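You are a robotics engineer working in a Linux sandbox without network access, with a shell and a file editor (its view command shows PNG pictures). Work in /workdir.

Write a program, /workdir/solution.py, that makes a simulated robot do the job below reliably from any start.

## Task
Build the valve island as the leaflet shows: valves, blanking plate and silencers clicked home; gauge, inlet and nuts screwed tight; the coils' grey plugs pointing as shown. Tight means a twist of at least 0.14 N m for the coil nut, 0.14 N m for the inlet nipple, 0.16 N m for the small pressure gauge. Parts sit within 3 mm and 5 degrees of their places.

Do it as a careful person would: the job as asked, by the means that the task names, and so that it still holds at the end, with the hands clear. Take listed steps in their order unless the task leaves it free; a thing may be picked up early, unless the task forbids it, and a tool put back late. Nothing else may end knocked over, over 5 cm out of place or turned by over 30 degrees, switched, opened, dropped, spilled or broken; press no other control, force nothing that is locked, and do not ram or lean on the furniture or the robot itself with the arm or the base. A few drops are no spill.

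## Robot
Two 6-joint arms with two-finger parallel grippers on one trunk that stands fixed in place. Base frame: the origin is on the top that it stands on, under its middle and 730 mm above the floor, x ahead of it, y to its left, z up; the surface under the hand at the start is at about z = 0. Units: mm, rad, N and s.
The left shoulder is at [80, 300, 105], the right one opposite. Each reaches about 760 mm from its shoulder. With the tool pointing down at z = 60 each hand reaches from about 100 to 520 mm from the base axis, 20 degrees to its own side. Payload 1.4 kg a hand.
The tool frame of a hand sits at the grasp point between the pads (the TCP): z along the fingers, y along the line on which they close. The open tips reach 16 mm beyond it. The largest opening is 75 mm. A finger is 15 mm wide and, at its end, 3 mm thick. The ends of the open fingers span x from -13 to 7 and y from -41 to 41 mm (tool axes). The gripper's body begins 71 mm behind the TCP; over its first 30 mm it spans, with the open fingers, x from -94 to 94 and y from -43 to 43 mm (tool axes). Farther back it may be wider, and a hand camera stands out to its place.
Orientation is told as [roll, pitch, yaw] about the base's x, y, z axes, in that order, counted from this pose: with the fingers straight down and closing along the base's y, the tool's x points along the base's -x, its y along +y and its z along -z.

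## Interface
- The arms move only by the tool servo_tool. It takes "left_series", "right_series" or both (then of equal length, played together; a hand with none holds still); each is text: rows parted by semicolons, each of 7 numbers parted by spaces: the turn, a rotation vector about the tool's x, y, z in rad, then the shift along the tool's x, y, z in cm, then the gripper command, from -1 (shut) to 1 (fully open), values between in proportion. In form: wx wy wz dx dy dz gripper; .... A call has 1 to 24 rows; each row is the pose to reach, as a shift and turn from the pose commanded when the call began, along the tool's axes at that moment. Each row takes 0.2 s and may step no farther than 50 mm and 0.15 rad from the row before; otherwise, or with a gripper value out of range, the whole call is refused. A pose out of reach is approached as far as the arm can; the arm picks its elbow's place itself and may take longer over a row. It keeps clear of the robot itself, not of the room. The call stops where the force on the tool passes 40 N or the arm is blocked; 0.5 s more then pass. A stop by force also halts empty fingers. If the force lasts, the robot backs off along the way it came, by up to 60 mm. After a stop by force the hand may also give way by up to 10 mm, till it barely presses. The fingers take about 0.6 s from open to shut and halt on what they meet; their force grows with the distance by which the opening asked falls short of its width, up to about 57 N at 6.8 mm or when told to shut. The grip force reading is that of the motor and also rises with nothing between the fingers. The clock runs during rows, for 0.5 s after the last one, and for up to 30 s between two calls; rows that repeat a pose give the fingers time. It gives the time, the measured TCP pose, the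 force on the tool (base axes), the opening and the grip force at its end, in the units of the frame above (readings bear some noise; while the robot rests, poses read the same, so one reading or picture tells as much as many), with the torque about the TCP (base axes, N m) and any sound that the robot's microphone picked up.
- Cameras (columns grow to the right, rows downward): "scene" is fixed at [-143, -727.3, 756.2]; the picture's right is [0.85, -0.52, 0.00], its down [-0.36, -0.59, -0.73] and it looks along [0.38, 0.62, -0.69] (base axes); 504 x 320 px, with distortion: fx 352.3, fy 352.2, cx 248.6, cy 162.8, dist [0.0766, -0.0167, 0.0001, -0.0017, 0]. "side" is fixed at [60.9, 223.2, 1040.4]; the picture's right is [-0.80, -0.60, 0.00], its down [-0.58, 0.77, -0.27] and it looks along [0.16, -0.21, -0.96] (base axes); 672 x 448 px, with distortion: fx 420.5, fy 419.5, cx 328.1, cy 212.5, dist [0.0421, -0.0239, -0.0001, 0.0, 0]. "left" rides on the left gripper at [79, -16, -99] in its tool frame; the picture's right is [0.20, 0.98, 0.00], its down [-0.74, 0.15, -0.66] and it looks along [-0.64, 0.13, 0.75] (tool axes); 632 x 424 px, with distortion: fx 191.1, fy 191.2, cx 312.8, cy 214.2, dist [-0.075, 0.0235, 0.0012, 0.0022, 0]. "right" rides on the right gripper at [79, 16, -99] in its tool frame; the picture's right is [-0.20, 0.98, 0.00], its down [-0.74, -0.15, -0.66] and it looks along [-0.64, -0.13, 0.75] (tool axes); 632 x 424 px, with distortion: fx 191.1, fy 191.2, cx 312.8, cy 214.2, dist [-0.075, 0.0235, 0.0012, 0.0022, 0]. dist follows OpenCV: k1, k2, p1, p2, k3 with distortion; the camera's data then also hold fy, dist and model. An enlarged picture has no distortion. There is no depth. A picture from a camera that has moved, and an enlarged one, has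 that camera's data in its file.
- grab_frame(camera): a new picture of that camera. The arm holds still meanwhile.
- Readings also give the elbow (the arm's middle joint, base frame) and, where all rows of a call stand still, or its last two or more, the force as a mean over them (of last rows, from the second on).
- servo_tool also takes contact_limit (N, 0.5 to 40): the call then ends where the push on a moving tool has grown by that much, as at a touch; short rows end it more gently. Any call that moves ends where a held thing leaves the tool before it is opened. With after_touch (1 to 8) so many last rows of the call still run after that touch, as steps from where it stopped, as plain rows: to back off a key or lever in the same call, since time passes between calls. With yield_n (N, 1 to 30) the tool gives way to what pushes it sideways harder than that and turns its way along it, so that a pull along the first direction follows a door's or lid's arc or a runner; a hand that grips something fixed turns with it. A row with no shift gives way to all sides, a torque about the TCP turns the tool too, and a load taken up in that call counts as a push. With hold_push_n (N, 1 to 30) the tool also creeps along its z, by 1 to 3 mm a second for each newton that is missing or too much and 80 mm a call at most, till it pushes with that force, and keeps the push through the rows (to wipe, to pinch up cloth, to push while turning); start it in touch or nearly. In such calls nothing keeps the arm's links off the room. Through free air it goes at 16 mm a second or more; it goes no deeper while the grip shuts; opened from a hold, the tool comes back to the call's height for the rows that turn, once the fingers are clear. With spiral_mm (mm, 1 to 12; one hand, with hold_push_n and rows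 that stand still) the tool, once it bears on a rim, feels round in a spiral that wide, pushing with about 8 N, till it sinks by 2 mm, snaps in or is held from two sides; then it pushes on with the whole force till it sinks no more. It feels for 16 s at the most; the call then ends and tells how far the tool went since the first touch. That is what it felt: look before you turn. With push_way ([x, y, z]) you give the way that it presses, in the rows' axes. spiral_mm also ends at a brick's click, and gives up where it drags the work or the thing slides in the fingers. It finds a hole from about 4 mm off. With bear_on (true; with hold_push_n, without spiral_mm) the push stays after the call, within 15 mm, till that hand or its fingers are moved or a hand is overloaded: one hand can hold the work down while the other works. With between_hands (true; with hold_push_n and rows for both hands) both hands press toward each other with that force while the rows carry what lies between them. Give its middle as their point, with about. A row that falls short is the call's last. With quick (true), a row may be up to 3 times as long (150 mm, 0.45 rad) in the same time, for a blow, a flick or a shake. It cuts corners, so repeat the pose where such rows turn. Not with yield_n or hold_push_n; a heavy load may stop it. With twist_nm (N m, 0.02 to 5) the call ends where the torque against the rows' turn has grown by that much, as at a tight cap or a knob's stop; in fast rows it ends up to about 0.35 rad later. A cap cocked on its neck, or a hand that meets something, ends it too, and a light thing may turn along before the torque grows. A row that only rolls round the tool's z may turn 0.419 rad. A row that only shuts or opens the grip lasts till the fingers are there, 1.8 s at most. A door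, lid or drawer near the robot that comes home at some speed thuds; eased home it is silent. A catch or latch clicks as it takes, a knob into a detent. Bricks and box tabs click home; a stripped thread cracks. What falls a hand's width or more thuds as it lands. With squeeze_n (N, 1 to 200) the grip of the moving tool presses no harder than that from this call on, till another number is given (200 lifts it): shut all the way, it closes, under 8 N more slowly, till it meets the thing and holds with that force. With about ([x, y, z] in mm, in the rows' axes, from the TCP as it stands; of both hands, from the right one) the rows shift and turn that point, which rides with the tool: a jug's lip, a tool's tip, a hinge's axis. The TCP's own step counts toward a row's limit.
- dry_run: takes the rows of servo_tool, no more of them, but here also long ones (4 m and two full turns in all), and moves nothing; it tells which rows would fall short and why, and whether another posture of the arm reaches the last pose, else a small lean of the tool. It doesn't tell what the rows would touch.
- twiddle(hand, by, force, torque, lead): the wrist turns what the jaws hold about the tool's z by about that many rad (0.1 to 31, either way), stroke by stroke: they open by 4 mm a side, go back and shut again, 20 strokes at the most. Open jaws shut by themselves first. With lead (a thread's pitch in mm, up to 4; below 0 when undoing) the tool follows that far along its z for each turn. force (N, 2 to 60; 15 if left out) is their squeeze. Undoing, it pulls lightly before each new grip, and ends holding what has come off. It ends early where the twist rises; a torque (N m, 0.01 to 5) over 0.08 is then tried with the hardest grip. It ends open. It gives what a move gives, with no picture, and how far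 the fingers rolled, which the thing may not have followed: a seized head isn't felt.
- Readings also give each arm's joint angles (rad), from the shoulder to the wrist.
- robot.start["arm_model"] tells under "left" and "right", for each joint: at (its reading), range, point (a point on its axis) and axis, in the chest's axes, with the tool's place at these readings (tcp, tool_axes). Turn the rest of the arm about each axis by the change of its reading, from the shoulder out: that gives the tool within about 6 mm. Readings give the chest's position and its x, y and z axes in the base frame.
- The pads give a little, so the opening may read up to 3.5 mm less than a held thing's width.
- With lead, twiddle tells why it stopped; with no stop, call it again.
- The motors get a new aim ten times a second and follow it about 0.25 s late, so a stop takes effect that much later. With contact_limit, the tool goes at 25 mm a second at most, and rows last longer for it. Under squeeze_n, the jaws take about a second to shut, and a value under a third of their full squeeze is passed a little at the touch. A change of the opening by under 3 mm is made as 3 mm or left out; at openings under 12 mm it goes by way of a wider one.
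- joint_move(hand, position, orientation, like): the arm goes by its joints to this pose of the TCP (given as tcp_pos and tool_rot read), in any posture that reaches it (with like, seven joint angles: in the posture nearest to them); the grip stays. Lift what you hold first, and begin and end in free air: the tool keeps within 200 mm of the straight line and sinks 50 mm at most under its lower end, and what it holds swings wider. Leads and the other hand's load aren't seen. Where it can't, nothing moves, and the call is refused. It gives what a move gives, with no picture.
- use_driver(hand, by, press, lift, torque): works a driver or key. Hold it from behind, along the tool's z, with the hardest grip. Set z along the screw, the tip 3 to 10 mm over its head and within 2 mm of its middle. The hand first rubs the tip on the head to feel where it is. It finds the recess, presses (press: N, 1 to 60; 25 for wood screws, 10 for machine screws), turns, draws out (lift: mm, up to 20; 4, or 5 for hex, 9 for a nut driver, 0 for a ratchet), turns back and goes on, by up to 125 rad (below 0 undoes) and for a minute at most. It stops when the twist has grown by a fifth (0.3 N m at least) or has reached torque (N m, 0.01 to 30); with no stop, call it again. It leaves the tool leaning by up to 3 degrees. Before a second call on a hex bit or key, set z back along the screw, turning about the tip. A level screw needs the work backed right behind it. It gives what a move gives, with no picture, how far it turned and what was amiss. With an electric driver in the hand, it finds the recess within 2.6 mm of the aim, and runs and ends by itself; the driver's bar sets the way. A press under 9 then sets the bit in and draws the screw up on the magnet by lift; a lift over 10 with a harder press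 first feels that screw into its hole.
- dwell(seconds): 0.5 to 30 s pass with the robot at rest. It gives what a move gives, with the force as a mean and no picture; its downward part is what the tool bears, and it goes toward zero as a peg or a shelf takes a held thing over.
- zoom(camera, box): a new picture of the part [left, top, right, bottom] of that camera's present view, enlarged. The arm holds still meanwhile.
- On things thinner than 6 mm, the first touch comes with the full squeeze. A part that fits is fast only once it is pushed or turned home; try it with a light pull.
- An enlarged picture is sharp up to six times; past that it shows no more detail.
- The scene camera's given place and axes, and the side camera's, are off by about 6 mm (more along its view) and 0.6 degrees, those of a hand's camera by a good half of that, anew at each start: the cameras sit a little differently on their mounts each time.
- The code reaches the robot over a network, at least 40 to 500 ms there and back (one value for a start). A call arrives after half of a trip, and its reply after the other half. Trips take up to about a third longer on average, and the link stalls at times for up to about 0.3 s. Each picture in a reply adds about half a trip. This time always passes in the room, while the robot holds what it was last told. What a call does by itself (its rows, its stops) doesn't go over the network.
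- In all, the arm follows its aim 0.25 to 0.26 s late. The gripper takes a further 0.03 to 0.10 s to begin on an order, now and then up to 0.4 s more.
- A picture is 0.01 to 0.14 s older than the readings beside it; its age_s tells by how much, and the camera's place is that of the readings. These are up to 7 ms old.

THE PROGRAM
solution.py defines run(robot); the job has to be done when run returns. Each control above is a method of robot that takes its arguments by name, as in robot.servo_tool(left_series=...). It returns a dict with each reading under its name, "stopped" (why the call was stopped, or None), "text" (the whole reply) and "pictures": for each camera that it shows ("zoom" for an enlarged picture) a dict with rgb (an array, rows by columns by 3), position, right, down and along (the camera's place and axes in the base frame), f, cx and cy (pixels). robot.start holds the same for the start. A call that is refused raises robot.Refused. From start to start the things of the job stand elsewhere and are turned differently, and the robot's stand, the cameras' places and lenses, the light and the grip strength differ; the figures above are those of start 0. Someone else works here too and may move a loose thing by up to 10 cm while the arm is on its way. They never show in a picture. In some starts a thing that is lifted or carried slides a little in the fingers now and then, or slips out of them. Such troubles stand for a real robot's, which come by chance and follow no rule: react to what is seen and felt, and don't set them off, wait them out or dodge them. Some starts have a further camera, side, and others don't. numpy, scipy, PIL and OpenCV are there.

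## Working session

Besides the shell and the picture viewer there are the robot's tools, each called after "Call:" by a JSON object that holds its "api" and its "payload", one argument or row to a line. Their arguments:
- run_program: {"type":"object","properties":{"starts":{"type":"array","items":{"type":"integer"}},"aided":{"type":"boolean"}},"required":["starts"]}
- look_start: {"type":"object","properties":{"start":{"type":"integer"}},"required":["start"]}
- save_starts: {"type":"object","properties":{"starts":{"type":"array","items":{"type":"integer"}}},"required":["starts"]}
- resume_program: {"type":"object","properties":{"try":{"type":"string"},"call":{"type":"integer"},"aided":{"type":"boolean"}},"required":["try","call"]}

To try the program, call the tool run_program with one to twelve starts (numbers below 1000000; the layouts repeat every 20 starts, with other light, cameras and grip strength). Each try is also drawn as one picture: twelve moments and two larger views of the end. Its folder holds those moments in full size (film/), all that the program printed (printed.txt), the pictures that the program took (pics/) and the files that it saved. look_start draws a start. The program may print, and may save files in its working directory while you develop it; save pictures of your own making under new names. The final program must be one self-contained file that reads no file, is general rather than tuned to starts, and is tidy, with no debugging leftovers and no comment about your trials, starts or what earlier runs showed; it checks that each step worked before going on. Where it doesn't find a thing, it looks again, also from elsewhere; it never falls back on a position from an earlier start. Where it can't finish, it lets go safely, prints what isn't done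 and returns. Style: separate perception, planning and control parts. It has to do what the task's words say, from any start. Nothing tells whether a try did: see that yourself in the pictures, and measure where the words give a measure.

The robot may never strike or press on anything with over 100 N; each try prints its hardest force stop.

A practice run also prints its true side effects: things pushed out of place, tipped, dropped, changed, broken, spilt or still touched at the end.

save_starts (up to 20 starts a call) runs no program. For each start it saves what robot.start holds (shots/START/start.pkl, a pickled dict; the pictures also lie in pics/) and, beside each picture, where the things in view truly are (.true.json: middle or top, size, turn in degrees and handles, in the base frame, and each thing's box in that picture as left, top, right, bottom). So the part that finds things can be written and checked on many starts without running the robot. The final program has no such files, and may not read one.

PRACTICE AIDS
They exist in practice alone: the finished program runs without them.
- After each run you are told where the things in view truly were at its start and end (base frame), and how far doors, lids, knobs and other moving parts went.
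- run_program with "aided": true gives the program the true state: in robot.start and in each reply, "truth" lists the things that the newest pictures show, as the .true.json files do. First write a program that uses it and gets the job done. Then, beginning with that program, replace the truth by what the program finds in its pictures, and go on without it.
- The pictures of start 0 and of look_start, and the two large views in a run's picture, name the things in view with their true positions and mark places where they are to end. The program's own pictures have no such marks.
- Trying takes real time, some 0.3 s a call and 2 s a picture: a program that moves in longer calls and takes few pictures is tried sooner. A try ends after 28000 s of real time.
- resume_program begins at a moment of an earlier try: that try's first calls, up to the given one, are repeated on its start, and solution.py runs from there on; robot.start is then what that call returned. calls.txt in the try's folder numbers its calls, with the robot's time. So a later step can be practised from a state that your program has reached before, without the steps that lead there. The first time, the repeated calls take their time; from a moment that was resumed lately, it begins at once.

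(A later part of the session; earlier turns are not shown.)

```bash
cd /workdir && cat src/50_space.py src/55_grasps.py
```

```text
# ======================================================================================
# Planning: free space, paths and viewpoints
# ======================================================================================

class Relief:
    """The heights of what stands on the table, for asking how clear of it points are."""

    CELL, CORNER, SIZE = 1.5, np.array([-150.0, -780.0]), (620, 1040)
    RADII = (0, 1.5, 3, 4.5, 7.5, 12, 21, 45)

    def __init__(self, things):
        heights = np.zeros(self.SIZE, np.float32)
        for shape, place in things:
            for solid in shape.solids:
                self.raise_to(heights, solid, place)
        self.layers = [heights]
        for inner, outer in zip(self.RADII, self.RADII[1:]):
            width = 2 * round((outer - inner) / self.CELL) + 1
            brush = cv2.getStructuringElement(cv2.MORPH_ELLIPSE, (width, width))
            self.layers.append(cv2.dilate(self.layers[-1], brush))
        self.layers = np.array(self.layers).reshape(len(self.RADII), -1)

    def cells(self, points):
        return np.rint((points[..., :2] - self.CORNER) / self.CELL).astype(np.int32).clip(
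            0, np.array(self.SIZE) - 1)

    def raise_to(self, heights, solid, place):
        cells = self.cells(carry(place, solid.corners))
        (x0, y0), (x1, y1) = cells.min(0), cells.max(0) + 1
        grid = np.moveaxis(np.mgrid[x0:x1, y0:y1], 0, -1) * self.CELL + self.CORNER
        top, bottom = np.full(grid.shape[:2], np.inf), np.full(grid.shape[:2], -np.inf)
        for *normal, offset in solid.planes @ inverse(place):
            level = (0.5 * np.hypot(*normal[:2]) - offset - grid @ normal[:2]) / (normal[2] or 1e-9)
            top, bottom = (np.minimum(top, level), bottom) if normal[2] >= 0 else (top, np.maximum(bottom, level))
        patch = heights[x0:x1, y0:y1]
        patch[:] = np.where(top >= bottom, np.maximum(patch, top), patch)

    def height(self, points, layer=0):
        cells = self.cells(points)
        return self.layers[layer][cells[..., 0] * self.SIZE[1] + cells[..., 1]]

    def clearance(self, points):
        """The least clearance within each set of points, up to 21 mm; below 0 when inside."""
        cells = self.cells(points)
        index = cells[..., 0] * self.SIZE[1] + cells[..., 1]
        over = [(points[..., 2] - layer[index]).min(-1) for layer in self.layers[:-1]]
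        sideways = [np.maximum(gap, radius) for gap, radius in zip(over[1:], self.RADII)]
        return np.min([over[0], *sideways], 0).clip(None, self.RADII[-2])


@cache
def hand_points(gap, side):
    """Points on the fingers' ends, on the rest of the hand, and the hand's corners."""
    shape = hand_shape(gap, side)
    ends = np.r_[Shape(finger_solids(gap), spacing=4.0).points, shape.corners]
    rest = np.r_[shape.points, shape.corners, shape.surface(120)[0]]
    return ends[ends[:, 2] > -14], rest[rest[:, 2] <= -14], shape.corners


def distance_to_rod(points, start, end):
    span, points = (end - start)[..., None, :], points - start[..., None, :]
    share = ((points * span).sum(-1) / (span * span).sum(-1)).clip(0, 1)
    return norm(points - share[..., None] * span).min(-1)


def limbs_clear(arm, joints, gap, relief):
    """Whether the limbs keep off the room, and the hand off its own arm."""
    frames = link_frames(arm.foot, joints)
    shoulder, elbow, wrist, knuckle = (frame[..., :3, 3] for frame in frames[:4])
    limbs = np.stack([knuckle, knuckle - 60 * frames[3][..., :3, 0], wrist, elbow,
                      (wrist + elbow) / 2, (shoulder + elbow) / 2], -2)
    hand = carry(frames[-1], hand_points(int(np.ceil(gap)), arm.side)[2])
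    return (((limbs[..., 2] - relief.height(limbs, -1)).min(-1) > 50)
            & (distance_to_rod(hand, shoulder, elbow) > 60)
            & (distance_to_rod(hand, arm.foot, arm.foot + SHOULDER * Z) > 80))


def room_for(arm, joints, gap, relief, load=None):
    """The clearance of the fingers' ends, and of the rest of the hand with the load's points."""
    ends, rest, _ = hand_points(int(np.ceil(gap)), arm.side)
    tools = arm.tool_at(joints)
    rest = relief.clearance(carry(tools, rest if load is None else np.r_[rest, load]))
    return (relief.clearance(carry(tools, ends)),
            np.where(limbs_clear(arm, joints, gap, relief), rest, np.minimum(rest, -10)))


def folded(heading):
    """A posture with the hand high and near the arm's foot."""
    return np.array([heading, -0.3, 1.6, 1.45, 0.0, 0.0])


def hover_over(arm, tool, relief, least, room, load=None):
    """Joints for a clear pose over the tool's; it leans outward where the arm needs that."""
    across = unit(np.cross(tool[:3, 3] - arm.foot, Z))
    rises, leans = grid_of(least + np.array([0, 10, 20, 35, 50, 70]), [0, 0.08, 0.16, 0.25, 0.4]).reshape(-1, 2).T
    joints = arm.joints_for(pose(position=tool[:3, 3] + rises[:, None] * Z) @ turn(across, leans) @ pose(tool[:3, :3]))
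    joints = joints[joint_margin(joints) > 0.02]
    if len(joints):
        return joints[np.minimum(np.minimum(*room_for(arm, joints, arm.opening, relief, load)), room).argmax()]


def tour(postures, start):
    """The postures' indices in an order that keeps the ways short."""
    left, order = list(range(len(postures))), []
    while left:
        order.append(left.pop(norm(postures[left] - start).argmin()))
        start = postures[order[-1]]
    return order


def spread_out(points, count, first=0):
    """The indices of points that lie far from each other."""
    chosen, distances = [first], norm(points - points[first])
    while len(chosen) < min(count, len(points)):
        chosen.append(distances.argmax())
        distances = np.minimum(distances, norm(points - points[chosen[-1]]))
    return chosen


def plan_path(arm, goal, relief, load=None):
    """Joints from the arm's aim to the goal, by way of two higher postures where needed."""
    def detours(joints):
        raised, fold = np.array([0, -0.55, -0.15, 0, 0, 0]), (folded(joints[0]) - joints) * [1, 1, 1, 1, 1, 0]
        return joints + np.array([0 * raised, raised / 4, raised / 2, fold / 2, raised, fold])

    def room(path):
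        return np.minimum(*room_for(arm, path, arm.gap, relief, load))

    def by_way_of(vias):
        corners = [arm.aim, *np.clip(vias, JOINT_LOW + 0.03, JOINT_HIGH - 0.03), goal]
        path = np.concatenate([np.linspace(a, b, 2 + int(np.abs(b - a).max() / 0.04))
                               for a, b in zip(corners, corners[1:])])
        travelled = np.r_[0, np.cumsum(np.abs(np.diff(path, axis=0)) @ [400, 400, 400, 240, 170, 100])]
        needed = np.minimum.reduce([np.full(len(path), 20.0), at_start - 1 + travelled / 10,
                                    at_goal - 1 + (travelled[-1] - travelled) / 10])
        lack = (needed - room(path)).clip(0)
        return lack.max() + lack.mean(), vias, path

    at_start, at_goal = room(np.array([arm.aim, goal]))
    pairs = sorted(np.ndindex(6, 6), key=sum)
    best = (np.inf, None, None)
    for count in range(300):
        if count < len(pairs):
            vias = np.array([detours(arm.aim)[pairs[count][0]], detours(goal)[pairs[count][1]]])
        else:
            vias = best[1] + RANDOM.normal(size=(2, 6)) * RANDOM.random((2, 1)) * [0.3, 0.2, 0.3, 0.3, 0.3, 1.0]
        best = min(best, by_way_of(vias), key=lambda way: way[0])
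        if best[0] <= count / 30:
            return best[2]
    return None


def viewpoints(arm, target, distance, relief, slants=(0.3, 0.6, 0.9), load=None):
    """Clear postures whose camera sees the target past the fingers, and the lines of sight."""
    sights = np.array([turn(Z, bearing)[:3, :3] @ [np.sin(slant), 0, np.cos(slant)]
                       for slant in slants for bearing in circle_steps(12)])
    looking = np.array([aligning(Z, -sight) for sight in sights])
    looking[:, :3, 3] = target + distance * sights
    cameras = (looking[:, None, None] @ turn(Z, circle_steps(16))[:, None]
               @ turn(X, [-0.2, -0.55]))
    joints = arm.joints_for(cameras.reshape(-1, 4, 4) @ inverse(arm.mount))
    sights = np.repeat(sights, 32, 0)
    fine = joint_margin(joints) > 0.1
    joints, sights = joints[fine], sights[fine]
    fine = tilt_of(arm.tool_at(joints) @ TOOL_DOWN) < 1.15
    joints, sights = joints[fine], sights[fine]
    fine = np.minimum(*room_for(arm, joints, arm.gap, relief, load)) >= 20
    return joints[fine], sights[fine]
# ======================================================================================
# Planning: grasps, and the way of a part to its seat
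# ======================================================================================

TIP = 16.0                 # the fingers end this far beyond the TCP
LIFT = 30.0                # straight way above each grasp
PAD = grid_of(np.arange(-7, 4.1, 1), [0.0], np.arange(-2, TIP + 0.1, 1.5)).reshape(-1, 3)


@dataclass
class Grasps:
    tools: np.ndarray                 # the tool's poses in the part's frame
    widths: np.ndarray
    costs: np.ndarray


@cache
def grasps_of(kind):
    """All grasps whose pads lie well on the part while the rest of the hand keeps off it."""
    shape, found = kind.shape, []
    turns = (turn(Y, circle_steps(48))[:, None] @ turn(Z, [0, np.pi])).reshape(-1, 4, 4)
    for point, direction, width in kind.grips:
        sets = shift(*point) @ aligning(Y, direction) @ turns[:, None] @ shift(0, 0, np.array([3.5, 7, 11]) - TIP)
        tools = sets.reshape(-1, 4, 4)
        touch = np.min([(shape.depth(carry(tools, PAD + side * (width / 2 - 0.5) * Y)) > 0).mean(1)
                        for side in (1, -1)], 0)
        ends, rest, _ = hand_points(int(width) + 3, 1)
        fingers = np.r_[ends[::2], rest[norm(rest) < 70], PAD[::3] + (width / 2 + 1) * Y,
                        PAD[::3] - (width / 2 + 1) * Y]
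        fine = touch > 0.07
        fine[fine] = shape.depth(carry(tools[fine], fingers)).max(1) < 0
        cost = 0.25 / touch[fine] + norm(point - shape.centre) / 25
        found.append((tools[fine], np.full(len(cost), width), cost))
    return Grasps(*map(np.concatenate, zip(*found)))


def opening_for(width, play):
    return min(width + 2 * play, OPEN)


def way_out(tools):
    """The direction along the pads that is nearest to straight up."""
    return unit(Z - tools[..., :3, 1] * tools[..., 2:3, 1])


def over_table(tools, widths):
    """Whether the open hand stays above z = 0."""
    fine = np.zeros(len(tools), bool)
    for width in np.unique(widths):
        corners, these = hand_points(int(width) + 10, 1)[2], widths == width
        heights = tools[these, 2, :3] @ corners.T + tools[these, 2, 3:]
        fine[these] = (heights > np.where(corners[:, 2] > -14, 1.2, 2.5)).all(1)
    return fine


def strain(arm, tools, widths, relief, rise=LIFT, play=5.0):
    """A cost for holding the open hand at each pose and rising from it; endless where it can't."""
    costs = np.full(len(tools), np.inf)
    near = np.flatnonzero(over_table(tools, widths) & (norm(tools[:, :3, 3] - arm.foot) < 700))
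    joints = arm.joints_for(tools[near])
    margin = np.minimum(joint_margin(joints), joint_margin(arm.joints_for(moved(tools[near], rise * Z))))
    for width in np.unique(widths):
        these = np.flatnonzero((widths[near] == width) & (margin > 0.03))
        for chunk in np.array_split(these, 1 + len(these) // 500):
            ends, rest = room_for(arm, joints[chunk], opening_for(width, play), relief)
            fine = (ends >= 1.2) & (rest >= 2.5)
            costs[near[chunk[fine]]] = 3 / ends[fine] + 6 / rest[fine] + 0.12 / margin[chunk[fine]]
    return costs + 3 * np.abs(tools[:, 2, 1])


def grounded(shape, place):
    return moved(place, -carry(place, shape.corners)[:, 2].min() * Z)


@cache
def holds_of(kind):
    """The ways to hold a kind that stands at the origin, or is tipped and will settle there.

    For each: the grasp's index, the stance's index, the tip, the held pose and the settled one."""
    shape, grasps, rows = kind.shape, grasps_of(kind), []
    for stance, up in enumerate(kind.stands):
        rest = grounded(shape, aligning(up, Z) @ inverse(shift(*shape.centre)))
        corners, left = carry(rest, shape.corners), np.ones(len(grasps.tools), bool)
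        tips = [(0.0, X), *product((kind.slack / 2, kind.slack), (X, -X, Y, -Y))]
        for (tip, way), twin in product(tips, kind.turns):
            edge = pose(position=way * (corners[corners[:, 2] < 1] @ way).max())
            held = grounded(shape, edge @ turn(np.cross(Z, way), tip) @ inverse(edge) @ rest @ twin)
            tools = held @ grasps.tools
            fine = left & (np.abs(tools[:, 2, 1]) < 0.06 + tip) & over_table(tools, grasps.widths)
            rows += [(index, stance, tip, held, rest @ twin) for index in np.flatnonzero(fine)]
            left &= ~fine
    return [np.array(column) for column in zip(*rows)]


def free_spots(scene, relief, arms, radius):
    """Level, empty places: some within easy reach of each arm, some that both can reach."""
    spots = grid_of(np.arange(150, 440, 15.0), np.arange(-480, 481, 15.0), [0.0]).reshape(-1, 3)
    spots[:, 2] = relief.height(spots)
    rim = spots[:, None] + np.c_[ring(2 * radius + 12, 12), np.zeros(12)]
    spots = spots[(relief.height(spots, -1) <= BOARD_TOP + 1) & (np.abs(relief.height(rim) - spots[:, 2:]).max(1) < 1)]
    if len(scene.clutter):
        spots = spots[cKDTree(scene.clutter[:, :2]).query(spots[:, :2], [4])[0][:, 0] > radius + 10]
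    rim = spots[:, None] + np.c_[np.r_[ring(130, 12), ring(220, 16)], np.zeros(28)]
    crowd, chosen = (relief.height(rim, 6) > 25).mean(1), []
    outs = np.array([norm(spots - arm.foot) for arm in arms])
    for out in (*outs, outs.max(0)):
        count = len(chosen) + 4
        for spot in spots[np.argsort(3 * crowd + np.abs(out - 320) / 100)]:
            if len(chosen) < count and all(norm(spot - other) > 55 for other in chosen):
                chosen.append(spot)
    return np.reshape(chosen, (-1, 3))


@dataclass
class Move:
    """One pick and put."""

    arm: object
    part: Thing
    grasp: np.ndarray
    width: float
    play: float                       # between each open finger and the part
    goal: np.ndarray                  # the part's pose as the fingers open
    rest: np.ndarray                  # its pose afterwards
    seat: Seat                        # None where it is only set down
    cost: float
    origin: np.ndarray = None         # its pose before


class Planner:
    """Plans backward for one kind: what each grasp leads to, for each arm, and at what cost."""

    def __init__(self, scene, kind, reliefs):
        self.scene, self.kind, self.reliefs = scene, kind, reliefs
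        self.grasps = grasps_of(kind)
        self.costs = {arm: np.full(len(self.grasps.tools), np.inf) for arm in reliefs}
        self.puts = {arm: {} for arm in reliefs}

    def offer(self, arm, indices, costs, goals, rests, seat=None):
        """Keeps for each grasp the cheapest way to put the part."""
        costs = costs + self.grasps.costs[indices]
        order = np.argsort(costs)
        for best in order[np.unique(indices[order], return_index=True)[1]]:
            if costs[best] < self.costs[arm][indices[best]]:
                self.costs[arm][indices[best]] = costs[best]
                self.puts[arm][indices[best]] = goals[best], rests[best], seat

    def add_seat(self, seat):
        """Offers the seat to the grasps that suit it; a thread needs the round grip, on its axis."""
        tools, widths = self.kind.turns[:, None] @ self.grasps.tools, self.grasps.widths
        leans, screwed = np.pi - tilt_of(tools), seat.way == "screw"
        coaxial = (norm(tools[..., :2, 3]) < 0.1) & (widths == widths[0])
        ways, indices = np.nonzero((leans <= seat.lean + 0.01) & (coaxial | (not screwed)))
        goals = self.scene.manifold.place @ seat.centred @ self.kind.turns[ways]
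        tools = goals @ self.grasps.tools[indices]
        for arm, relief in self.reliefs.items():
            rolled = np.nan_to_num(arm.joints_for(tools)[:, 5] + 0.8).clip(0)
            costs = (strain(arm, tools, widths[indices], relief, seat.travel + 8, 3.5)
                     + 1.5 * leans[ways, indices] * (seat.lean < 0.5) + 0.4 * rolled * screwed)
            self.offer(arm, indices, costs, goals, goals, seat)

    @cached_property
    def stagings(self):
        """Every hold at every free spot and heading: grasp, rest's number, tip, poses and strains."""
        indices, stances, tips, held, settled = holds_of(self.kind)
        spots = free_spots(self.scene, next(iter(self.reliefs.values())), self.reliefs, self.kind.shape.radius)
        spot, heading, hold = np.indices((len(spots), 12, len(indices))).reshape(3, -1)
        onto = on_table(*spots[spot, :2].T, circle_steps(12)[heading], spots[spot, 2])
        alike = (np.abs(settled[hold, 2, 2]) > 0.99) & (self.kind.shape.folds > 2)
        numbers = (spot * 12 + heading * ~alike) * len(self.kind.stands) + stances[hold]
        tools = onto @ (held @ self.grasps.tools[indices])[hold]
        strains = {arm: strain(arm, tools, self.grasps.widths[indices[hold]], relief)
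                   + 0.7 * (np.pi - tilt_of(tools)) for arm, relief in self.reliefs.items()}
        fine = np.isfinite(np.min(list(strains.values()), 0))
        onto, hold = onto[fine], hold[fine]
        return (indices[hold], numbers[fine], tips[hold], onto @ held[hold], onto @ settled[hold],
                {arm: costs[fine] for arm, costs in strains.items()})

    def add_staging(self, at_most=np.inf):
        """Offers to set the part down, at the cost of the best way on from there."""
        indices, numbers, tips, goals, rests, strains = self.stagings
        onward = np.full(numbers.max(initial=0) + 1, at_most)
        for arm, costs in strains.items():
            np.minimum.at(onward, numbers, np.where(tips, np.inf, costs + self.costs[arm][indices]))
        for arm, costs in strains.items():
            self.offer(arm, indices, 2 + costs + 8 * tips + onward[numbers], goals, rests)

    def moves(self, part, reliefs, chance):
        """For each arm and opening, the best move that begins with the part as it lies."""
        for (arm, relief), play in product(reliefs.items(), (5.0, 2.5)):
            usable = np.isfinite(self.costs[arm]) & np.ones((len(self.kind.turns), 1), bool)
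            ways, indices = np.nonzero(usable)
            grasps, widths = self.kind.turns[ways] @ self.grasps.tools[indices], self.grasps.widths[indices]
            totals = (self.costs[arm][indices] + chance * RANDOM.random(len(ways)) + 15 / play - 3
                      + strain(arm, part.place @ grasps, widths, relief, play=play))
            if np.isfinite(totals).any():
                best = totals.argmin()
                *places, seat = self.puts[arm][indices[best]]
                yield Move(arm, part, grasps[best], widths[best], play,
                           *(places @ inverse(self.kind.turns[ways[best]])), seat, totals[best])


def cheapest(moves):
    return min(moves, key=lambda move: move.cost, default=None)


def plan_move(scene, seat, reliefs_without, chance):
    """The next move toward filling the seat; where no part can be taken, one that makes room."""
    reliefs = reliefs_without(None)
    planner = Planner(scene, seat.kind, reliefs)
    parts = {part: reliefs_without(part) for part in scene.having("loose") if part.kind is seat.kind}
    planner.add_seat(seat)
    for stages in range(4):
        move = cheapest(move for part, own in parts.items() for move in planner.moves(part, own, chance))
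        if move and move.cost < 9 + 7 * stages:
            return move
        planner.add_staging()
    if move:
        return move
    for part in parts:
        for other in sorted(scene.having("loose"), key=lambda other: norm(other.centre - part.centre))[1:]:
            if norm(other.centre - part.centre) < 110:
                planner = Planner(scene, other.kind, reliefs)
                planner.add_staging(0.0)
                move = cheapest(planner.moves(other, reliefs_without(other), chance))
                if move:
                    return move
    return None


def berth_costs(places, scene, arms):
    """How awkward it is to build on the manifold at these poses."""
    costs = np.zeros(len(places))
    for kind, far in ((NUT_KIND, 360), (COIL_KIND, 400), (NIPPLE_KIND, 410), (GAUGE_KIND, 410)):
        parts = np.mean([part.centre for part in scene.parts if part.kind is kind] or [[0, 0, 0]], 0)
        foot = min(arms, key=lambda arm: norm(arm.foot - parts)).foot
        seats = carry(places, [seat.at for seat in SEATS if seat.kind is kind])[..., :2]
        out = norm(seats - foot[:2])
        costs += (np.clip(out - far, 0, None) + np.clip(230 - out, 0, None)
                  + np.clip(135 - norm(seats), 0, None)).max(1)
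    return costs


def plan_slide(scene, reliefs):
    """A way to slide the manifold to where both arms work well on it: arm, grasp and its poses."""
    start = levelled(scene.manifold.place)
    x, y, yaw = *start[:2, 3], yaw_of(start)
    goals = grid_of(np.arange(200, 321, 15), np.arange(-110, 61, 15), np.arange(-1.6, 1.61, 0.16)).reshape(-1, 3)
    changes = goals - [x, y, 0]
    costs = berth_costs(on_table(*(goals + [0, 0, yaw]).T), scene, list(reliefs))
    gains = berth_costs(start[None], scene, list(reliefs))[0] - costs - norm(changes * [1, 1, 100]) / 12
    grasps = (shift(0, 0, TOP + 2) @ turn(Y, np.pi + np.array([0, 0.2, -0.2, 0.4, -0.4]))[:, None]
              @ turn(Z, [0, np.pi])).reshape(-1, 4, 4)
    rim = MANIFOLD.points[MANIFOLD.points[:, 2] < 1]
    ground, share = Relief(scene.obstacles([scene.manifold])), np.linspace(0, 1, 16)[:, None]
    for index in np.argsort(-gains)[:400]:
        if gains[index] < 8:
            break
        for early in (1, 2.5, 0.4):
            path = on_table(*([x, y, yaw] + changes[index] * share ** [1, 1, early]).T)
            heights = [ground.height(carry(path, rim), layer).max(1) > 0.5 for layer in (0, 3, 5)]
            if heights[0][1:].any() or heights[1][3:].any() or heights[2][-1]:
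                continue
            tools = (path[::3, None] @ grasps).reshape(-1, 4, 4)
            strains = {arm: strain(arm, tools, np.full(len(tools), 67.0), relief).reshape(-1, len(grasps)).max(0)
                       + np.pi - tilt_of(grasps) for arm, relief in reliefs.items()}
            arm = min(strains, key=lambda arm: strains[arm].min())
            if np.isfinite(strains[arm].min()):
                return arm, grasps[strains[arm].argmin()], path
    return None
```

```bash
cd /workdir && cat src/60_arm.py src/62_cell.py
```

```text
# ======================================================================================
# Control: one arm
# ======================================================================================

OPEN = 75.0
STIFFNESS = np.array([80, 80, 80, 10, 10, 10]) * 1e3   # of each joint, N mm / rad
FRICTION = np.array([4, 12, 8, 6, 6, 9]) * 1e-3        # by which each joint trails its aim
SHAKE = np.array([6, 16, 15, 11, 11, 9]) * 1e-3        # frees each joint from its friction
FADE = (1, 1, -0.85, -0.85, 0.7, 0.7, -0.55, -0.55, 0.4, 0.4, -0.25, -0.25, 0, 0)


def camera_pose(data):
    left, _, right = np.linalg.svd(np.array([data["right"], data["down"], data["along"]]).T)
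    return pose(left @ right, data["position"])


class Setback(Exception):
    """A step went wrong; the job takes it up again from how things stand."""


class Lost(Setback):
    """A part is not where it was thought to be."""

    def __init__(self, part):
        super().__init__(f"the {part.kind.name} is not where it was")
        self.part = part


class Arm:
    """Joint values are as the motors read them; poses are true ones, as far as calibrated."""

    def __init__(self, robot, hand):
        self.robot, self.hand = robot, hand
        self.side = 1 if hand == "left" else -1
        self.base = self.foot = np.array([60.0, 300.0 * self.side, 0.0])
        self.note(robot.start)
        self.start_rates = jacobian(self.base, self.joints)[:3]
        self.aim, self.opening = self.joints.copy(), OPEN
        self.lens = robot.start["pictures"][hand]
        self.given_mount = inverse(forward(self.base, self.joints)) @ camera_pose(self.lens)
        self.mount, self.errors = self.given_mount, np.zeros(6)
        self.gains = white_balance([self.lens["rgb"]])
        self.parking, self.heard = folded(0.2 * self.side), ""

    def note(self, reply):
        def reading(name):
            return np.array(reply[f"{self.hand}_{name}"], float)
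        rotation = Rotation.from_euler("xyz", reading("tool_rot")).as_matrix()
        self.joints = backward(self.base, pose(rotation, reading("tcp_pos")) @ TOOL_DOWN)
        self.gap, self.force, self.moment = float(reading("finger_gap")), reading("contact_force"), reading("moment")
        self.reply = reply
        return reply

    @property
    def tool(self):
        return self.tool_at(self.joints)

    def tool_at(self, joints):
        return forward(self.foot, joints + self.errors)

    def joints_for(self, tools):
        return backward(self.foot, tools) - self.errors

    def play(self, rows, **options):
        """Sends joint aims, one for each fifth of a second."""
        rows = np.clip(rows, JOINT_LOW, JOINT_HIGH)
        for first in range(0, len(rows), 24):
            part = rows[first:first + 24]
            steps = between(forward(self.foot, self.aim), forward(self.foot, part))
            grip = np.full(len(part), self.opening / OPEN * 2 - 1)
            text = "; ".join(" ".join(f"{number:.5f}" for number in row)
                             for row in np.c_[steps[:, 3:], steps[:, :3] / 10, grip])
            reply = self.note(self.robot.servo_tool(**{f"{self.hand}_series": text}, **options))
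            self.heard += reply["text"]
            if "out of reach" in reply["text"]:
                reply["stopped"] = "out of reach"
            if reply["stopped"]:
                self.take_up()
                break
            self.aim = part[-1].copy()
        return reply

    def take_up(self):
        """Makes the pose that the arm has reached its aim."""
        reply = self.reply
        self.aim = self.joints.copy()
        with suppress(self.robot.Refused):
            self.note(self.robot.joint_move(
                hand=self.hand, position=list(reply[f"{self.hand}_tcp_pos"]),
                orientation=list(reply[f"{self.hand}_tool_rot"])))

    def follow(self, path, pace=35.0, hold=1, **options):
        """Goes along a dense path of joints at `pace` mm a row, easing in and out."""
        path = np.vstack([self.aim, path])
        tools = forward(self.foot, path)
        steps = between(tools[:-1], tools[1:])
        cost = np.maximum(norm(steps[:, :3]) / pace, norm(steps[:, 3:]) / min(0.135, pace / 120))
        marks = np.r_[0, np.cumsum(cost + 1e-9)]
        count = int(np.ceil(marks[-1] + 1.5))
        speeds = np.minimum(1, np.minimum(np.arange(1, count + 1) / 2, np.arange(count, 0, -1) / 3))
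        rows = np.array([np.interp(speeds.cumsum() / speeds.sum() * marks[-1], marks, column)
                         for column in path.T]).T
        return self.play(np.vstack([rows] + [rows[-1]] * hold), **options)

    def swing(self, joints, **options):
        return self.follow(np.linspace(self.aim, joints, 30), **options)

    def lead_for(self, joints, force=(0, 0, 0), torque=(0, 0, 0), point=None):
        """How far the aim has to lead these joints for a force at a point, and a torque (N mm)."""
        lever = np.zeros(3) if point is None else point - self.tool_at(joints)[:3, 3]
        load = np.r_[force, np.cross(lever, force) + torque]
        return jacobian(self.foot, joints + self.errors).T @ load / STIFFNESS

    def trace(self, tools, pace=12.0, lead=0.0, **options):
        """Goes through tool poses from where the arm is, with each joint led by its friction."""
        path = np.vstack([self.joints, self.joints_for(tools)])
        path = path[np.isfinite(path).all(1)]
        recent = path[1:] - path[np.maximum(np.arange(1, len(path)) - 4, 0)]
        if len(recent):
            return self.follow(path[1:] + FRICTION * np.tanh(recent / 0.0015) + lead, pace, **options)

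    def glide(self, tool, pace=12.0, **options):
        start = self.tool
        return self.trace(start @ as_pose(np.linspace(0, 1, 13)[1:, None] * between(start, tool)), pace, **options)

    def settle(self, tool, within=0.7, point=(0, 0, 0), lead=0.0):
        """Brings a point of the tool close to where it is at that pose."""
        bias = np.zeros(6)
        for _ in range(3):
            if norm(carry(self.tool, point) - carry(tool, point)) < within:
                break
            goal = self.joints_for(tool)
            self.swing(goal + lead + bias, pace=12.0, hold=0)
            self.shake()
            bias += 0.6 * (goal - self.joints)

    def relax(self):
        """Takes the aim back to where the arm is, so that it presses on nothing."""
        return self.swing(self.joints.copy(), pace=10.0)

    def shake(self, size=1.0):
        """Rocks the joints about their aim, ever less, so that they come to rest close to it."""
        return self.play(self.aim + size * np.outer(FADE, SHAKE))

    def set_opening(self, opening, **options):
        self.opening = float(np.clip(opening, 0, OPEN))
        return self.play([self.aim] * 2, **options)

    def shoot(self, point=None, span=60.0, box=None):
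        """A picture of `span` mm to each side of a point, or of a box of the camera's view."""
        camera = self.tool @ self.mount
        width, height = self.lens["rgb"].shape[1::-1]
        if box is None:
            local = carry(inverse(camera), point)
            slope = local[:2] / max(local[2], 20)
            bend = 1 + np.polyval([self.lens["dist"][1], self.lens["dist"][0], 0], min(slope @ slope, 2))
            middle = slope * bend * self.lens["f"] + [self.lens["cx"], self.lens["cy"]]
            half = np.clip(span * self.lens["f"] * norm(local) / max(local[2], 20) ** 2, 36, 200)
            half = np.array([1.5, 1]) * 2 * round(half / 2)
            middle = np.rint(middle).clip(half, [width, height] - half)
            box = (*(middle - half), *(middle + half))
        data = self.robot.zoom(camera=self.hand, box=[int(edge) for edge in box])["pictures"]["zoom"]
        picture = Picture(data, camera, self.gains)
        picture.arm, picture.joints, picture.data = self, self.joints.copy(), data
        picture.in_front = [(hand_in_view(round(self.gap, 1)), inverse(self.mount))]
        return picture
# ======================================================================================
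# Control: both arms in the scene; looking round
# ======================================================================================

NEAR_BOX, WIDE_BOX = (130, 0, 490, 240), (66, 0, 566, 332)


class Cell:
    def __init__(self, robot):
        self.arms = [Arm(robot, "left"), Arm(robot, "right")]
        self.scene = Scene(self.arms)

    def other(self, arm):
        return self.arms[arm is self.arms[0]]

    def relief(self, arm, without=()):
        idle = self.other(arm)
        return Relief([*self.scene.obstacles(without), (PARKED_ARM, on_table(*idle.foot[:2], idle.parking[0]))])

    def reliefs_without(self, thing):
        return {arm: self.relief(arm, [thing]) for arm in self.arms}

    def park(self, arm):
        if norm(arm.aim - arm.parking) > 0.05:
            self.travel(arm, arm.parking, self.relief(arm))

    def go(self, arm, joints, relief, load=None):
        self.park(self.other(arm))
        self.travel(arm, joints, relief, load)

    def travel(self, arm, joints, relief, load=None):
        path = None if joints is None else plan_path(arm, joints, relief, load)
        if path is None:
            raise Setback("there is no free way")
        stopped = arm.follow(path, hold=2)["stopped"]
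        if stopped:
            raise Setback(f"the {arm.hand} arm was stopped: {stopped}")

    def photograph(self, arm, postures, targets, span):
        """Yields a picture of each target, from its posture."""
        relief = self.relief(arm)
        for index in tour(np.reshape(postures, (-1, 6)), arm.aim):
            with suppress(Setback):
                self.go(arm, postures[index], relief)
                yield arm.shoot(targets[index], span)

    def first_look(self, arm, aside):
        """Finds the camera on the hand; then pictures of the middle of the table and of the room."""
        def lookout(heading, out, height, lean, box):
            place = on_table(*arm.foot[:2], -arm.side * heading) @ shift(out, 0, height)
            arm.swing(arm.joints_for(place @ turn(Y, -lean) @ TOOL_DOWN), hold=2)
            return arm.shoot(box=box)

        arm.swing(folded(-0.2 * arm.side), hold=2)
        fingers = []
        for opening in (20, OPEN):
            arm.set_opening(opening)
            fingers.insert(0, (arm.shoot(carry(arm.tool, [0, 0, -8]), 42), arm.gap))
        arm.mount = find_mount(fingers, arm.given_mount)
        pictures = [lookout(0.95 - aside, 215, 200, aside, NEAR_BOX), lookout(0.7, 250, 230, 0.35 + aside, WIDE_BOX),
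                    lookout(aside, 230, 230, 0.2, WIDE_BOX)]
        arm.swing(arm.parking)
        arm.gains = white_balance([arm.lens["rgb"], *(picture.rgb for picture in pictures)])
        for picture in pictures:
            picture.gains = arm.gains
        return pictures

    def find_room(self):
        """Finds the manifold and the furniture, roughly; returns the calibration begun with that."""
        scene = self.scene
        for arm in self.arms:
            arm.swing(arm.parking)
        for aside in (0.0, 0.15, -0.1):
            pictures = [self.first_look(arm, aside) for arm in self.arms]
            fits = [find_manifold(own[0]) for own in pictures]
            best = max(fits, key=lambda fit: fit.share)
            if best.share < 0.55:
                continue
            scene.manifold, calibration = Thing(MANIFOLD, levelled(best.place)), Calibration(self.arms)
            for own, fit in zip(pictures, fits):
                if fit is best or (fit.share > 0.65 and MANIFOLD.apart(fit.place, best.place) < 90):
                    calibration.add(own[0], scene.manifold, fit)
            calibration.solve()
            if self.find_furniture([picture for own in pictures for picture in own[1:]]):
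                return calibration, [picture for own in pictures for picture in own[1:]]
        raise Setback("the manifold and the boards are not in sight")

    def find_furniture(self, pictures):
        scene = self.scene
        for picture in pictures:
            picture.camera = picture.arm.tool_at(picture.joints) @ picture.arm.mount
        boards = [find_board(arm.side, [picture for picture in pictures if picture.arm is arm])
                  for arm in self.arms]
        if all(boards):
            scene.boards, scene.table = boards, find_table(boards, pictures)
            scene.leaflet = find_leaflet(pictures) or scene.leaflet
        return all(boards)

    def calibrate(self, arm, calibration):
        """Looks at the manifold from postures that differ as much as can be."""
        manifold, relief, postures, targets = self.scene.manifold, self.relief(arm), [], []
        for x, distance in grid_of([-60, 60], [200, 270]).reshape(-1, 2):
            target = carry(manifold.place, [x, 0, TOP])
            found, _ = viewpoints(arm, target, distance, relief, (0.2, 0.5, 0.8))
            postures, targets = [*postures, *found], targets + [target] * len(found)
        chosen = spread_out(np.array(postures) * [2, 2, 2, 1.5, 1.5, 1], 10)
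        for picture in self.photograph(arm, np.array(postures)[chosen], np.array(targets)[chosen], 90):
            fit = find_manifold(picture, manifold.place)
            if fit.share > 0.6:
                calibration.add(picture, manifold, fit)
                calibration.solve()

    def survey(self, arm, targets, views=2):
        """Wide pictures of places on the table, each from unlike sides."""
        relief, postures, aims = self.relief(arm), [], []
        for target in targets:
            found, sights = viewpoints(arm, target, 270, relief, (0.25, 0.5, 0.75))
            for bearing in RANDOM.random() * np.pi + circle_steps(views) if len(found) else ():
                wanted = unit(Z + 0.55 * turn(Z, bearing)[:3, 0])
                postures.append(found[(norm(sights - wanted) + 0.05 * np.abs(found[:, 5])).argmin()])
                aims.append(target)
        return list(self.photograph(arm, postures, aims, 125))

    def survey_all(self):
        x, y, _ = np.mean([board.place[:3, 3] for board in self.scene.boards], 0)
        return [picture for arm in self.arms for picture in self.survey(
            arm, grid_of(x + np.array([-85, 95]), y + arm.side * np.array([100, 240, 380, 500]), [10]).reshape(-1, 3))]

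    def search(self, spots=()):
        """Looks for missing parts round these spots, then everywhere."""
        for spot in spots:
            arm = min(self.arms, key=lambda arm: norm(arm.foot - spot))
            self.scene.update(self.survey(arm, [spot * [1, 1, 0] + 10 * Z], 5))
            if not self.scene.missing():
                return
        self.scene.update(self.survey_all())

    def explore(self):
        """Calibrates both arms and finds everything on the table."""
        scene = self.scene
        calibration, wide = self.find_room()
        for arm in self.arms:
            self.calibrate(arm, calibration)
        self.find_furniture(wide)
        pictures = self.survey_all()
        for picture, board in product(pictures + wide, scene.boards):
            fit = fit_edges(board.shape, board.place, [picture], (5, 3, 1.5, 0.8), information(8, 0.03))
            if fit.length > 400 and fit.share > 0.55:
                calibration.add(picture, board, fit)
        calibration.solve()
        for picture in pictures:
            picture.camera = picture.arm.tool_at(picture.joints) @ picture.arm.mount
        scene.update(pictures)
        scene.unexplored = []
```

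```bash
cd /workdir && cat src/65_handling.py src/67_fitting.py src/70_job.py
```

```text
# ======================================================================================
# Control: sliding the manifold; picking parts up and setting them down
# ======================================================================================

SLIDING_FORCE, SLIDING_TORQUE, SLIDING_LIFT = 5.0, 350.0, 8.0


class Handler:
    def __init__(self, cell):
        self.cell, self.scene = cell, cell.scene

    def find_manifold_again(self, arm):
        """Looks at the bare manifold from above."""
        manifold, relief = self.scene.manifold, self.cell.relief(arm)
        postures, _ = viewpoints(arm, manifold.centre, 230, relief, (0.3, 0.6))
        for posture in postures[np.argsort(norm(postures - arm.aim))[[0, len(postures) // 4, -1]]]:
            self.cell.go(arm, posture, relief)
            picture = arm.shoot(manifold.centre, 130)
            fit = find_manifold(picture, manifold.place)
            fit = fit if fit.share > 0.65 else find_manifold(picture)
            if fit.share > 0.65:
                manifold.place = levelled(fit.place)
                return
        raise Setback("the manifold is not in sight")

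    def slide_manifold(self, arm, grasp, path):
        manifold, relief = self.scene.manifold, self.cell.relief(arm)
        arm.set_opening(OPEN)
        self.cell.go(arm, hover_over(arm, manifold.place @ grasp, relief, LIFT, 10), relief)
        fit = self.scene.fit_island(arm.shoot(manifold.centre, 80))
        if fit.share > 0.6 and MANIFOLD.apart(fit.place, manifold.place) < 10:
            tools = fit.place @ inverse(path[0]) @ path @ grasp
            arm.glide(moved(tools[0], 0.8 * LIFT * Z))
            arm.glide(tools[0])
            arm.set_opening(0, squeeze_n=200)
            if arm.gap > 60:
                self.drag(arm, tools)
            manifold.place = levelled(arm.tool @ inverse(grasp))
            arm.relax()
            arm.set_opening(OPEN)
            arm.glide(moved(arm.tool, LIFT * Z))
        self.find_manifold_again(arm)

    @staticmethod
    def drag(arm, tools):
        """Goes through the poses in a few stages, each led against the table's friction."""
        effort = 1.0
        for stage in np.array_split(tools[1:], 3) + [tools[-1:]]:
            way = stage[-1][:3, 3] - arm.tool[:3, 3]
            angle = yaw_of(stage[-1] @ inverse(arm.tool))
            size = max(np.hypot(norm(way), 75 * angle), 3)
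            lead = arm.lead_for(arm.joints_for(stage[-1]), effort * SLIDING_FORCE * way / size + SLIDING_LIFT * Z,
                                effort * SLIDING_TORQUE * 75 * angle / size * Z)
            if arm.trace(stage, 8.0, lead)["stopped"]:
                return
            short = (stage[-1][:3, 3] - arm.tool[:3, 3]) @ way + 75 ** 2 * angle * yaw_of(stage[-1] @ inverse(arm.tool))
            effort = np.clip(effort + short / size / 20, 0.3, 2.5)

    def approach(self, move):
        """Opens the hand over the part; returns the part's pose as this hand sees it."""
        arm, part = move.arm, move.part
        relief, planned = self.cell.relief(arm), part.place
        arm.set_opening(opening_for(move.width, move.play))
        self.cell.go(arm, hover_over(arm, planned @ move.grasp, relief, LIFT, 10), relief)
        fit = self.scene.refit(part, [arm.shoot(part.centre, 1.3 * part.shape.radius + 12)], twins=True)
        if not certain(fit):
            raise Lost(part)
        self.scene.lay(part, fit.place)
        if part.shape.apart(planned, part.place) > 6:
            raise Setback(f"the {part.kind.name} lies otherwise than thought")
        return part.shape.nearest(levelled_part(part.kind, fit.place), planned)

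    def pick(self, move):
        arm, part = move.arm, move.part
        tool = self.approach(move) @ move.grasp
        arm.glide(moved(tool, min(LIFT, arm.tool[2, 3] - tool[2, 3] - 3) * way_out(tool)))
        arm.glide(tool)
        arm.set_opening(0, squeeze_n=200)
        if not -4 < arm.gap - move.width < 3.5:
            arm.set_opening(opening_for(max(move.width, arm.gap), move.play))
            arm.glide(moved(arm.tool, LIFT * way_out(tool)))
            raise Lost(part)
        part.state, move.origin = "held", part.place
        arm.glide(moved(tool, LIFT * Z))

    def load_of(self, move):
        return carry(inverse(move.grasp), move.part.shape.outline)

    def carry_over(self, move, least):
        """Takes the held part to over its goal."""
        arm, relief, load = move.arm, self.cell.relief(move.arm), self.load_of(move)
        self.cell.go(arm, hover_over(arm, move.goal @ move.grasp, relief, least, 8, load), relief, load)

    def see_held(self, move, picture):
        """Measures how the part sits in the hand."""
        arm, part = move.arm, move.part
        if arm.gap < move.width - 5:
            raise Lost(part)
        part.place = arm.tool @ inverse(move.grasp)
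        fit = fit_held(part, arm.tool, picture, self.scene.around(part.centre, 100))
        if fit.share > 0.45:
            part.place, move.grasp = fit.place, inverse(fit.place) @ arm.tool
        return fit

    def set_down(self, move):
        arm, part = move.arm, move.part
        self.carry_over(move, 15)
        self.see_held(move, arm.shoot(carry(arm.tool @ inverse(move.grasp), part.shape.centre), 1.3 * part.shape.radius + 5))
        tool = move.goal @ move.grasp
        arm.glide(moved(tool, 10 * Z))
        arm.glide(moved(tool, -2.5 * Z), 5.0)
        self.release(move)
        self.scene.lay(part, move.rest)

    def release(self, move, rise=LIFT):
        arm = move.arm
        arm.relax()
        arm.set_opening(opening_for(move.width, move.play))
        arm.glide(moved(arm.tool, rise * Z))

    def recover(self, move, setback):
        """Puts a held part back where it came from, and looks again for what is not where it was."""
        arm, part = move.arm, move.part
        if part.state == "held" and not isinstance(setback, Lost):
            arm.relax()
            arm.glide(moved(arm.tool, LIFT * Z))
            move.goal = move.rest = move.origin
            self.set_down(move)
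        if isinstance(setback, Lost):
            self.scene.parts.remove(part)
            arm.set_opening(OPEN)
            self.cell.search([part.centre])
# ======================================================================================
# Control: fitting a held part to its seat
# ======================================================================================

RUN_UP = 18.0                                            # the stroke begins this far over the mouth
RUN_IN = np.array([10, 10, 10, 12, 12, 12]) * 1e-3       # and this much farther back in each joint
ROLL, PITCH, SCREW_PLAY = 2.6, 1.0, 4.0
SNUG, PAD_FRICTION = 0.22, 0.6                           # N m at which a thread is down


def squeeze_for(torque, width):
    return float(1000 * torque / (PAD_FRICTION * width))


class Fitter:
    """Takes one held part home."""

    def __init__(self, handler, move):
        self.handler, self.cell, self.scene = handler, handler.cell, handler.scene
        self.move, self.arm, self.part, self.seat = move, move.arm, move.part, move.seat
        self.way, self.aside = inverse(self.frame) @ move.goal, np.zeros(2)
        self.relief = None

    @property
    def frame(self):
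        return self.scene.manifold.place @ self.seat.centred

    @property
    def standing(self):
        """The part's pose in its seat's frame, with look-alike turns taken out."""
        return inverse(self.frame) @ self.arm.tool @ inverse(self.move.grasp) @ inverse(self.way)

    def tool_for(self, height, aside=(0, 0)):
        return self.frame @ shift(*aside, height) @ self.way @ self.move.grasp

    def sight(self):
        """Measures part and manifold in one picture; returns the part's shift from its seat."""
        scene = self.scene
        picture = self.arm.shoot(carry(self.frame, [0, 0, 8 + self.standing[2, 3] / 2]), 50)
        self.handler.see_held(self.move, picture)
        fit = scene.fit_island(picture)
        if fit.share < 0.5:
            raise Setback("the manifold is not where it was")
        scene.move_manifold(fit.place)
        return self.standing[:3, 3]

    def stroke(self, aside):
        """Comes down onto the seat with every joint under way, so that the stroke repeats."""
        arm, travel = self.arm, self.seat.travel
        heights = np.r_[np.linspace(travel + RUN_UP, travel + 1.5, 12), travel - np.arange(1, 9)]
        path = arm.joints_for(np.array([self.tool_for(height, aside) for height in heights]))
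        reached = joint_margin(path) > 0
        if not reached[9:].all():
            raise Setback("the seat is out of reach")
        path[:9][~reached[:9]] = path[reached.argmax()]
        path += np.sign(path[0] - path[11]) * RUN_IN * np.clip(1 - np.arange(len(path)) / 11, 0, 1)[:, None]
        if self.standing[2, 3] < travel + 5:
            arm.glide(moved(arm.tool, 0.6 * RUN_UP * Z))
        arm.glide(arm.tool_at(path[0]))
        arm.trace(arm.tool_at(path[1:]), 4.0)

    def enter(self):
        """Strokes, each corrected by where the last one landed, till the part is in the mouth."""
        self.handler.carry_over(self.move, self.seat.travel + 12)
        self.sight()
        for _ in range(8):
            before = self.scene.manifold.place.copy()
            self.stroke(self.aside)
            *off, height = self.sight()
            if height < self.seat.travel - 1.3 and norm(off) < 2.0:
                return
            self.scene.move_manifold(before)
            self.aside -= 0.9 * np.array(off)
        raise Setback(f"the {self.part.kind.name} doesn't enter")

    def push(self, force):
        arm = self.arm
        goal = arm.joints_for(self.tool_for(self.standing[2, 3] - 1))
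        lead = arm.lead_for(goal, -force * self.frame[:3, 2], point=carry(self.frame, [0, 0, 20]))
        arm.swing(goal + lead, pace=6.0, hold=2)

    def click_in(self):
        self.arm.heard = ""
        for force in (8, 15, 21, 26, 31, 34):
            self.push(force)
            if "click" in self.arm.heard or "snap" in self.arm.heard:
                return
            self.sight()
        raise Setback(f"the {self.part.kind.name} doesn't click")

    def slide_on(self):
        for _ in range(6):
            self.arm.glide(self.tool_for(max(self.standing[2, 3] - 16, -3), self.aside), 5.0)
            if self.sight()[2] < 3.2:
                return
        raise Setback(f"the {self.part.kind.name} doesn't go down")

    def roll_range(self, tool):
        """How far back and on the open hand can roll about the part's axis from this pose."""
        rolls = np.arange(-ROLL, ROLL + 0.01, 0.1)
        joints, middle = self.arm.joints_for(tool @ turn(Z, rolls)), len(rolls) // 2
        fine = joint_margin(joints) > 0.03
        ends, rest = room_for(self.arm, joints[fine], opening_for(self.move.width, SCREW_PLAY), self.relief)
        fine[fine] = (ends > 1) & (rest > 3)
        fine &= np.abs(joints[:, 5] - joints[middle, 5] - rolls) < 2
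        return -0.1 * fine[:middle][::-1].cumprod().sum(), 0.1 * fine[middle + 1:].cumprod().sum()

    def regrip(self, height, width, torque, room):
        """Opens, rolls back for a stroke of `room` rad, and shuts so as to slip at the torque."""
        arm = self.arm
        self.move.width = width
        arm.relax()
        arm.set_opening(opening_for(width, SCREW_PLAY))
        tool = self.frame @ on_table(0, 0, yaw_of(inverse(self.frame) @ arm.tool @ TOOL_DOWN), height) @ TOOL_DOWN
        back, on = self.roll_range(tool)
        back = min(max(back, on - room), 0)
        arm.trace(tool @ turn(Z, np.linspace(0, back, 30)[1:]), 20.0)
        arm.set_opening(0, squeeze_n=squeeze_for(torque, width))
        return tool @ turn(Z, back)

    def twist(self, tool, angle):
        """Turns about the seat's axis while pressing lightly; returns the tool's new pose."""
        arm = self.arm
        tools = self.frame @ turn(Z, -np.linspace(0, angle, 30)[1:]) @ inverse(self.frame) @ tool
        arm.trace(tools, 20.0, np.array([arm.lead_for(joints, -2 * Z) for joints in arm.joints_for(tools)]), hold=2)
        return tools[-1]

    def run_down(self):
        """Long strokes with a grip that slips once the part is down."""
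        height, turned = self.standing[2, 3], 0.0
        tool, lowest = self.tool_for(height), (inverse(self.frame) @ self.tool_for(0))[2, 3]
        self.arm.set_opening(0, squeeze_n=squeeze_for(SNUG, self.move.width))
        for _ in range(60):
            angle = self.roll_range(tool)[1]
            if angle > 0.15:
                self.twist(tool, angle)
                turned += angle
            if self.arm.moment[2] > 0.6 * SNUG or turned > 2 * np.pi * (height + 2) / PITCH:
                break
            tool = self.regrip(lowest + max(height - PITCH * turned / (2 * np.pi), 0), self.move.width, SNUG, ROLL)

    def tighten(self):
        """Short turns with a firm grip, till the twist is well over what counts as tight."""
        wanted = 2.6 * self.seat.torque
        for _ in range(12):
            tool = self.regrip(*self.seat.wrench, 1.6 * wanted, 1.6)
            for _ in range(int(min(self.roll_range(tool)[1], 1.6) / 0.15)):
                tool = self.twist(tool, 0.15)
                if self.arm.moment[2] > wanted:
                    return
        raise Setback(f"the {self.part.kind.name} doesn't get tight")

    def screw_in(self):
        self.relief, self.part.state = self.cell.relief(self.arm), "threaded"
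        self.run_down()
        self.tighten()

    def check(self):
        """Looks whether the part, let go, sits where it belongs."""
        part, scene = self.part, self.scene
        picture = self.arm.shoot(part.centre, 50)
        scene.move_manifold(scene.fit_island(picture).place)
        fit = scene.refit(part, [picture], twins=True)
        print("check", as_step(inverse(self.frame) @ fit.place @ inverse(self.way)) * [1, 1, 1, 57, 57, 57])
        scene.move_manifold(levelled(scene.manifold.place))

    def fit(self):
        self.enter()
        {"screw": self.screw_in, "click": self.click_in, "slide": self.slide_on}[self.seat.way]()
        self.part.place, self.part.state, self.part.seat = self.frame @ self.way, "fitted", self.seat
        self.handler.release(self.move)
        self.check()
# ======================================================================================
# The job
# ======================================================================================

class Job:
    def __init__(self, cell):
        self.cell, self.scene, self.handler = cell, cell.scene, Handler(cell)

    def berth_manifold(self):
        """Slides the manifold to where both arms work well on it."""
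        for _ in range(3):
            slide = plan_slide(self.scene, self.cell.reliefs_without(self.scene.manifold))
            if not slide:
                return
            with suppress(Setback):
                self.handler.slide_manifold(*slide)

    def next_move(self, seat, setbacks=0):
        return plan_move(self.scene, seat, self.cell.reliefs_without, 0.1 + setbacks)

    def fill(self, seat):
        """Moves a part until it is home in the seat; takes each setback up from how things stand."""
        for _ in range(12):
            if self.scene.missing()[seat.kind]:
                self.cell.search()
            move = self.next_move(seat)
            if move is None:
                raise Setback(f"there is no way to take the {seat.kind.name}")
            try:
                self.handler.pick(move)
                if move.seat:
                    return Fitter(self.handler, move).fit()
                self.handler.set_down(move)
            except Setback as setback:
                print(f"{seat.kind.name}: {setback}")
                self.handler.recover(move, setback)
        raise Setback(f"the {seat.kind.name} won't go in")

    def build(self):
        for seat in SEATS:
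            if seat not in [part.seat for part in self.scene.parts]:
                self.fill(seat)
```

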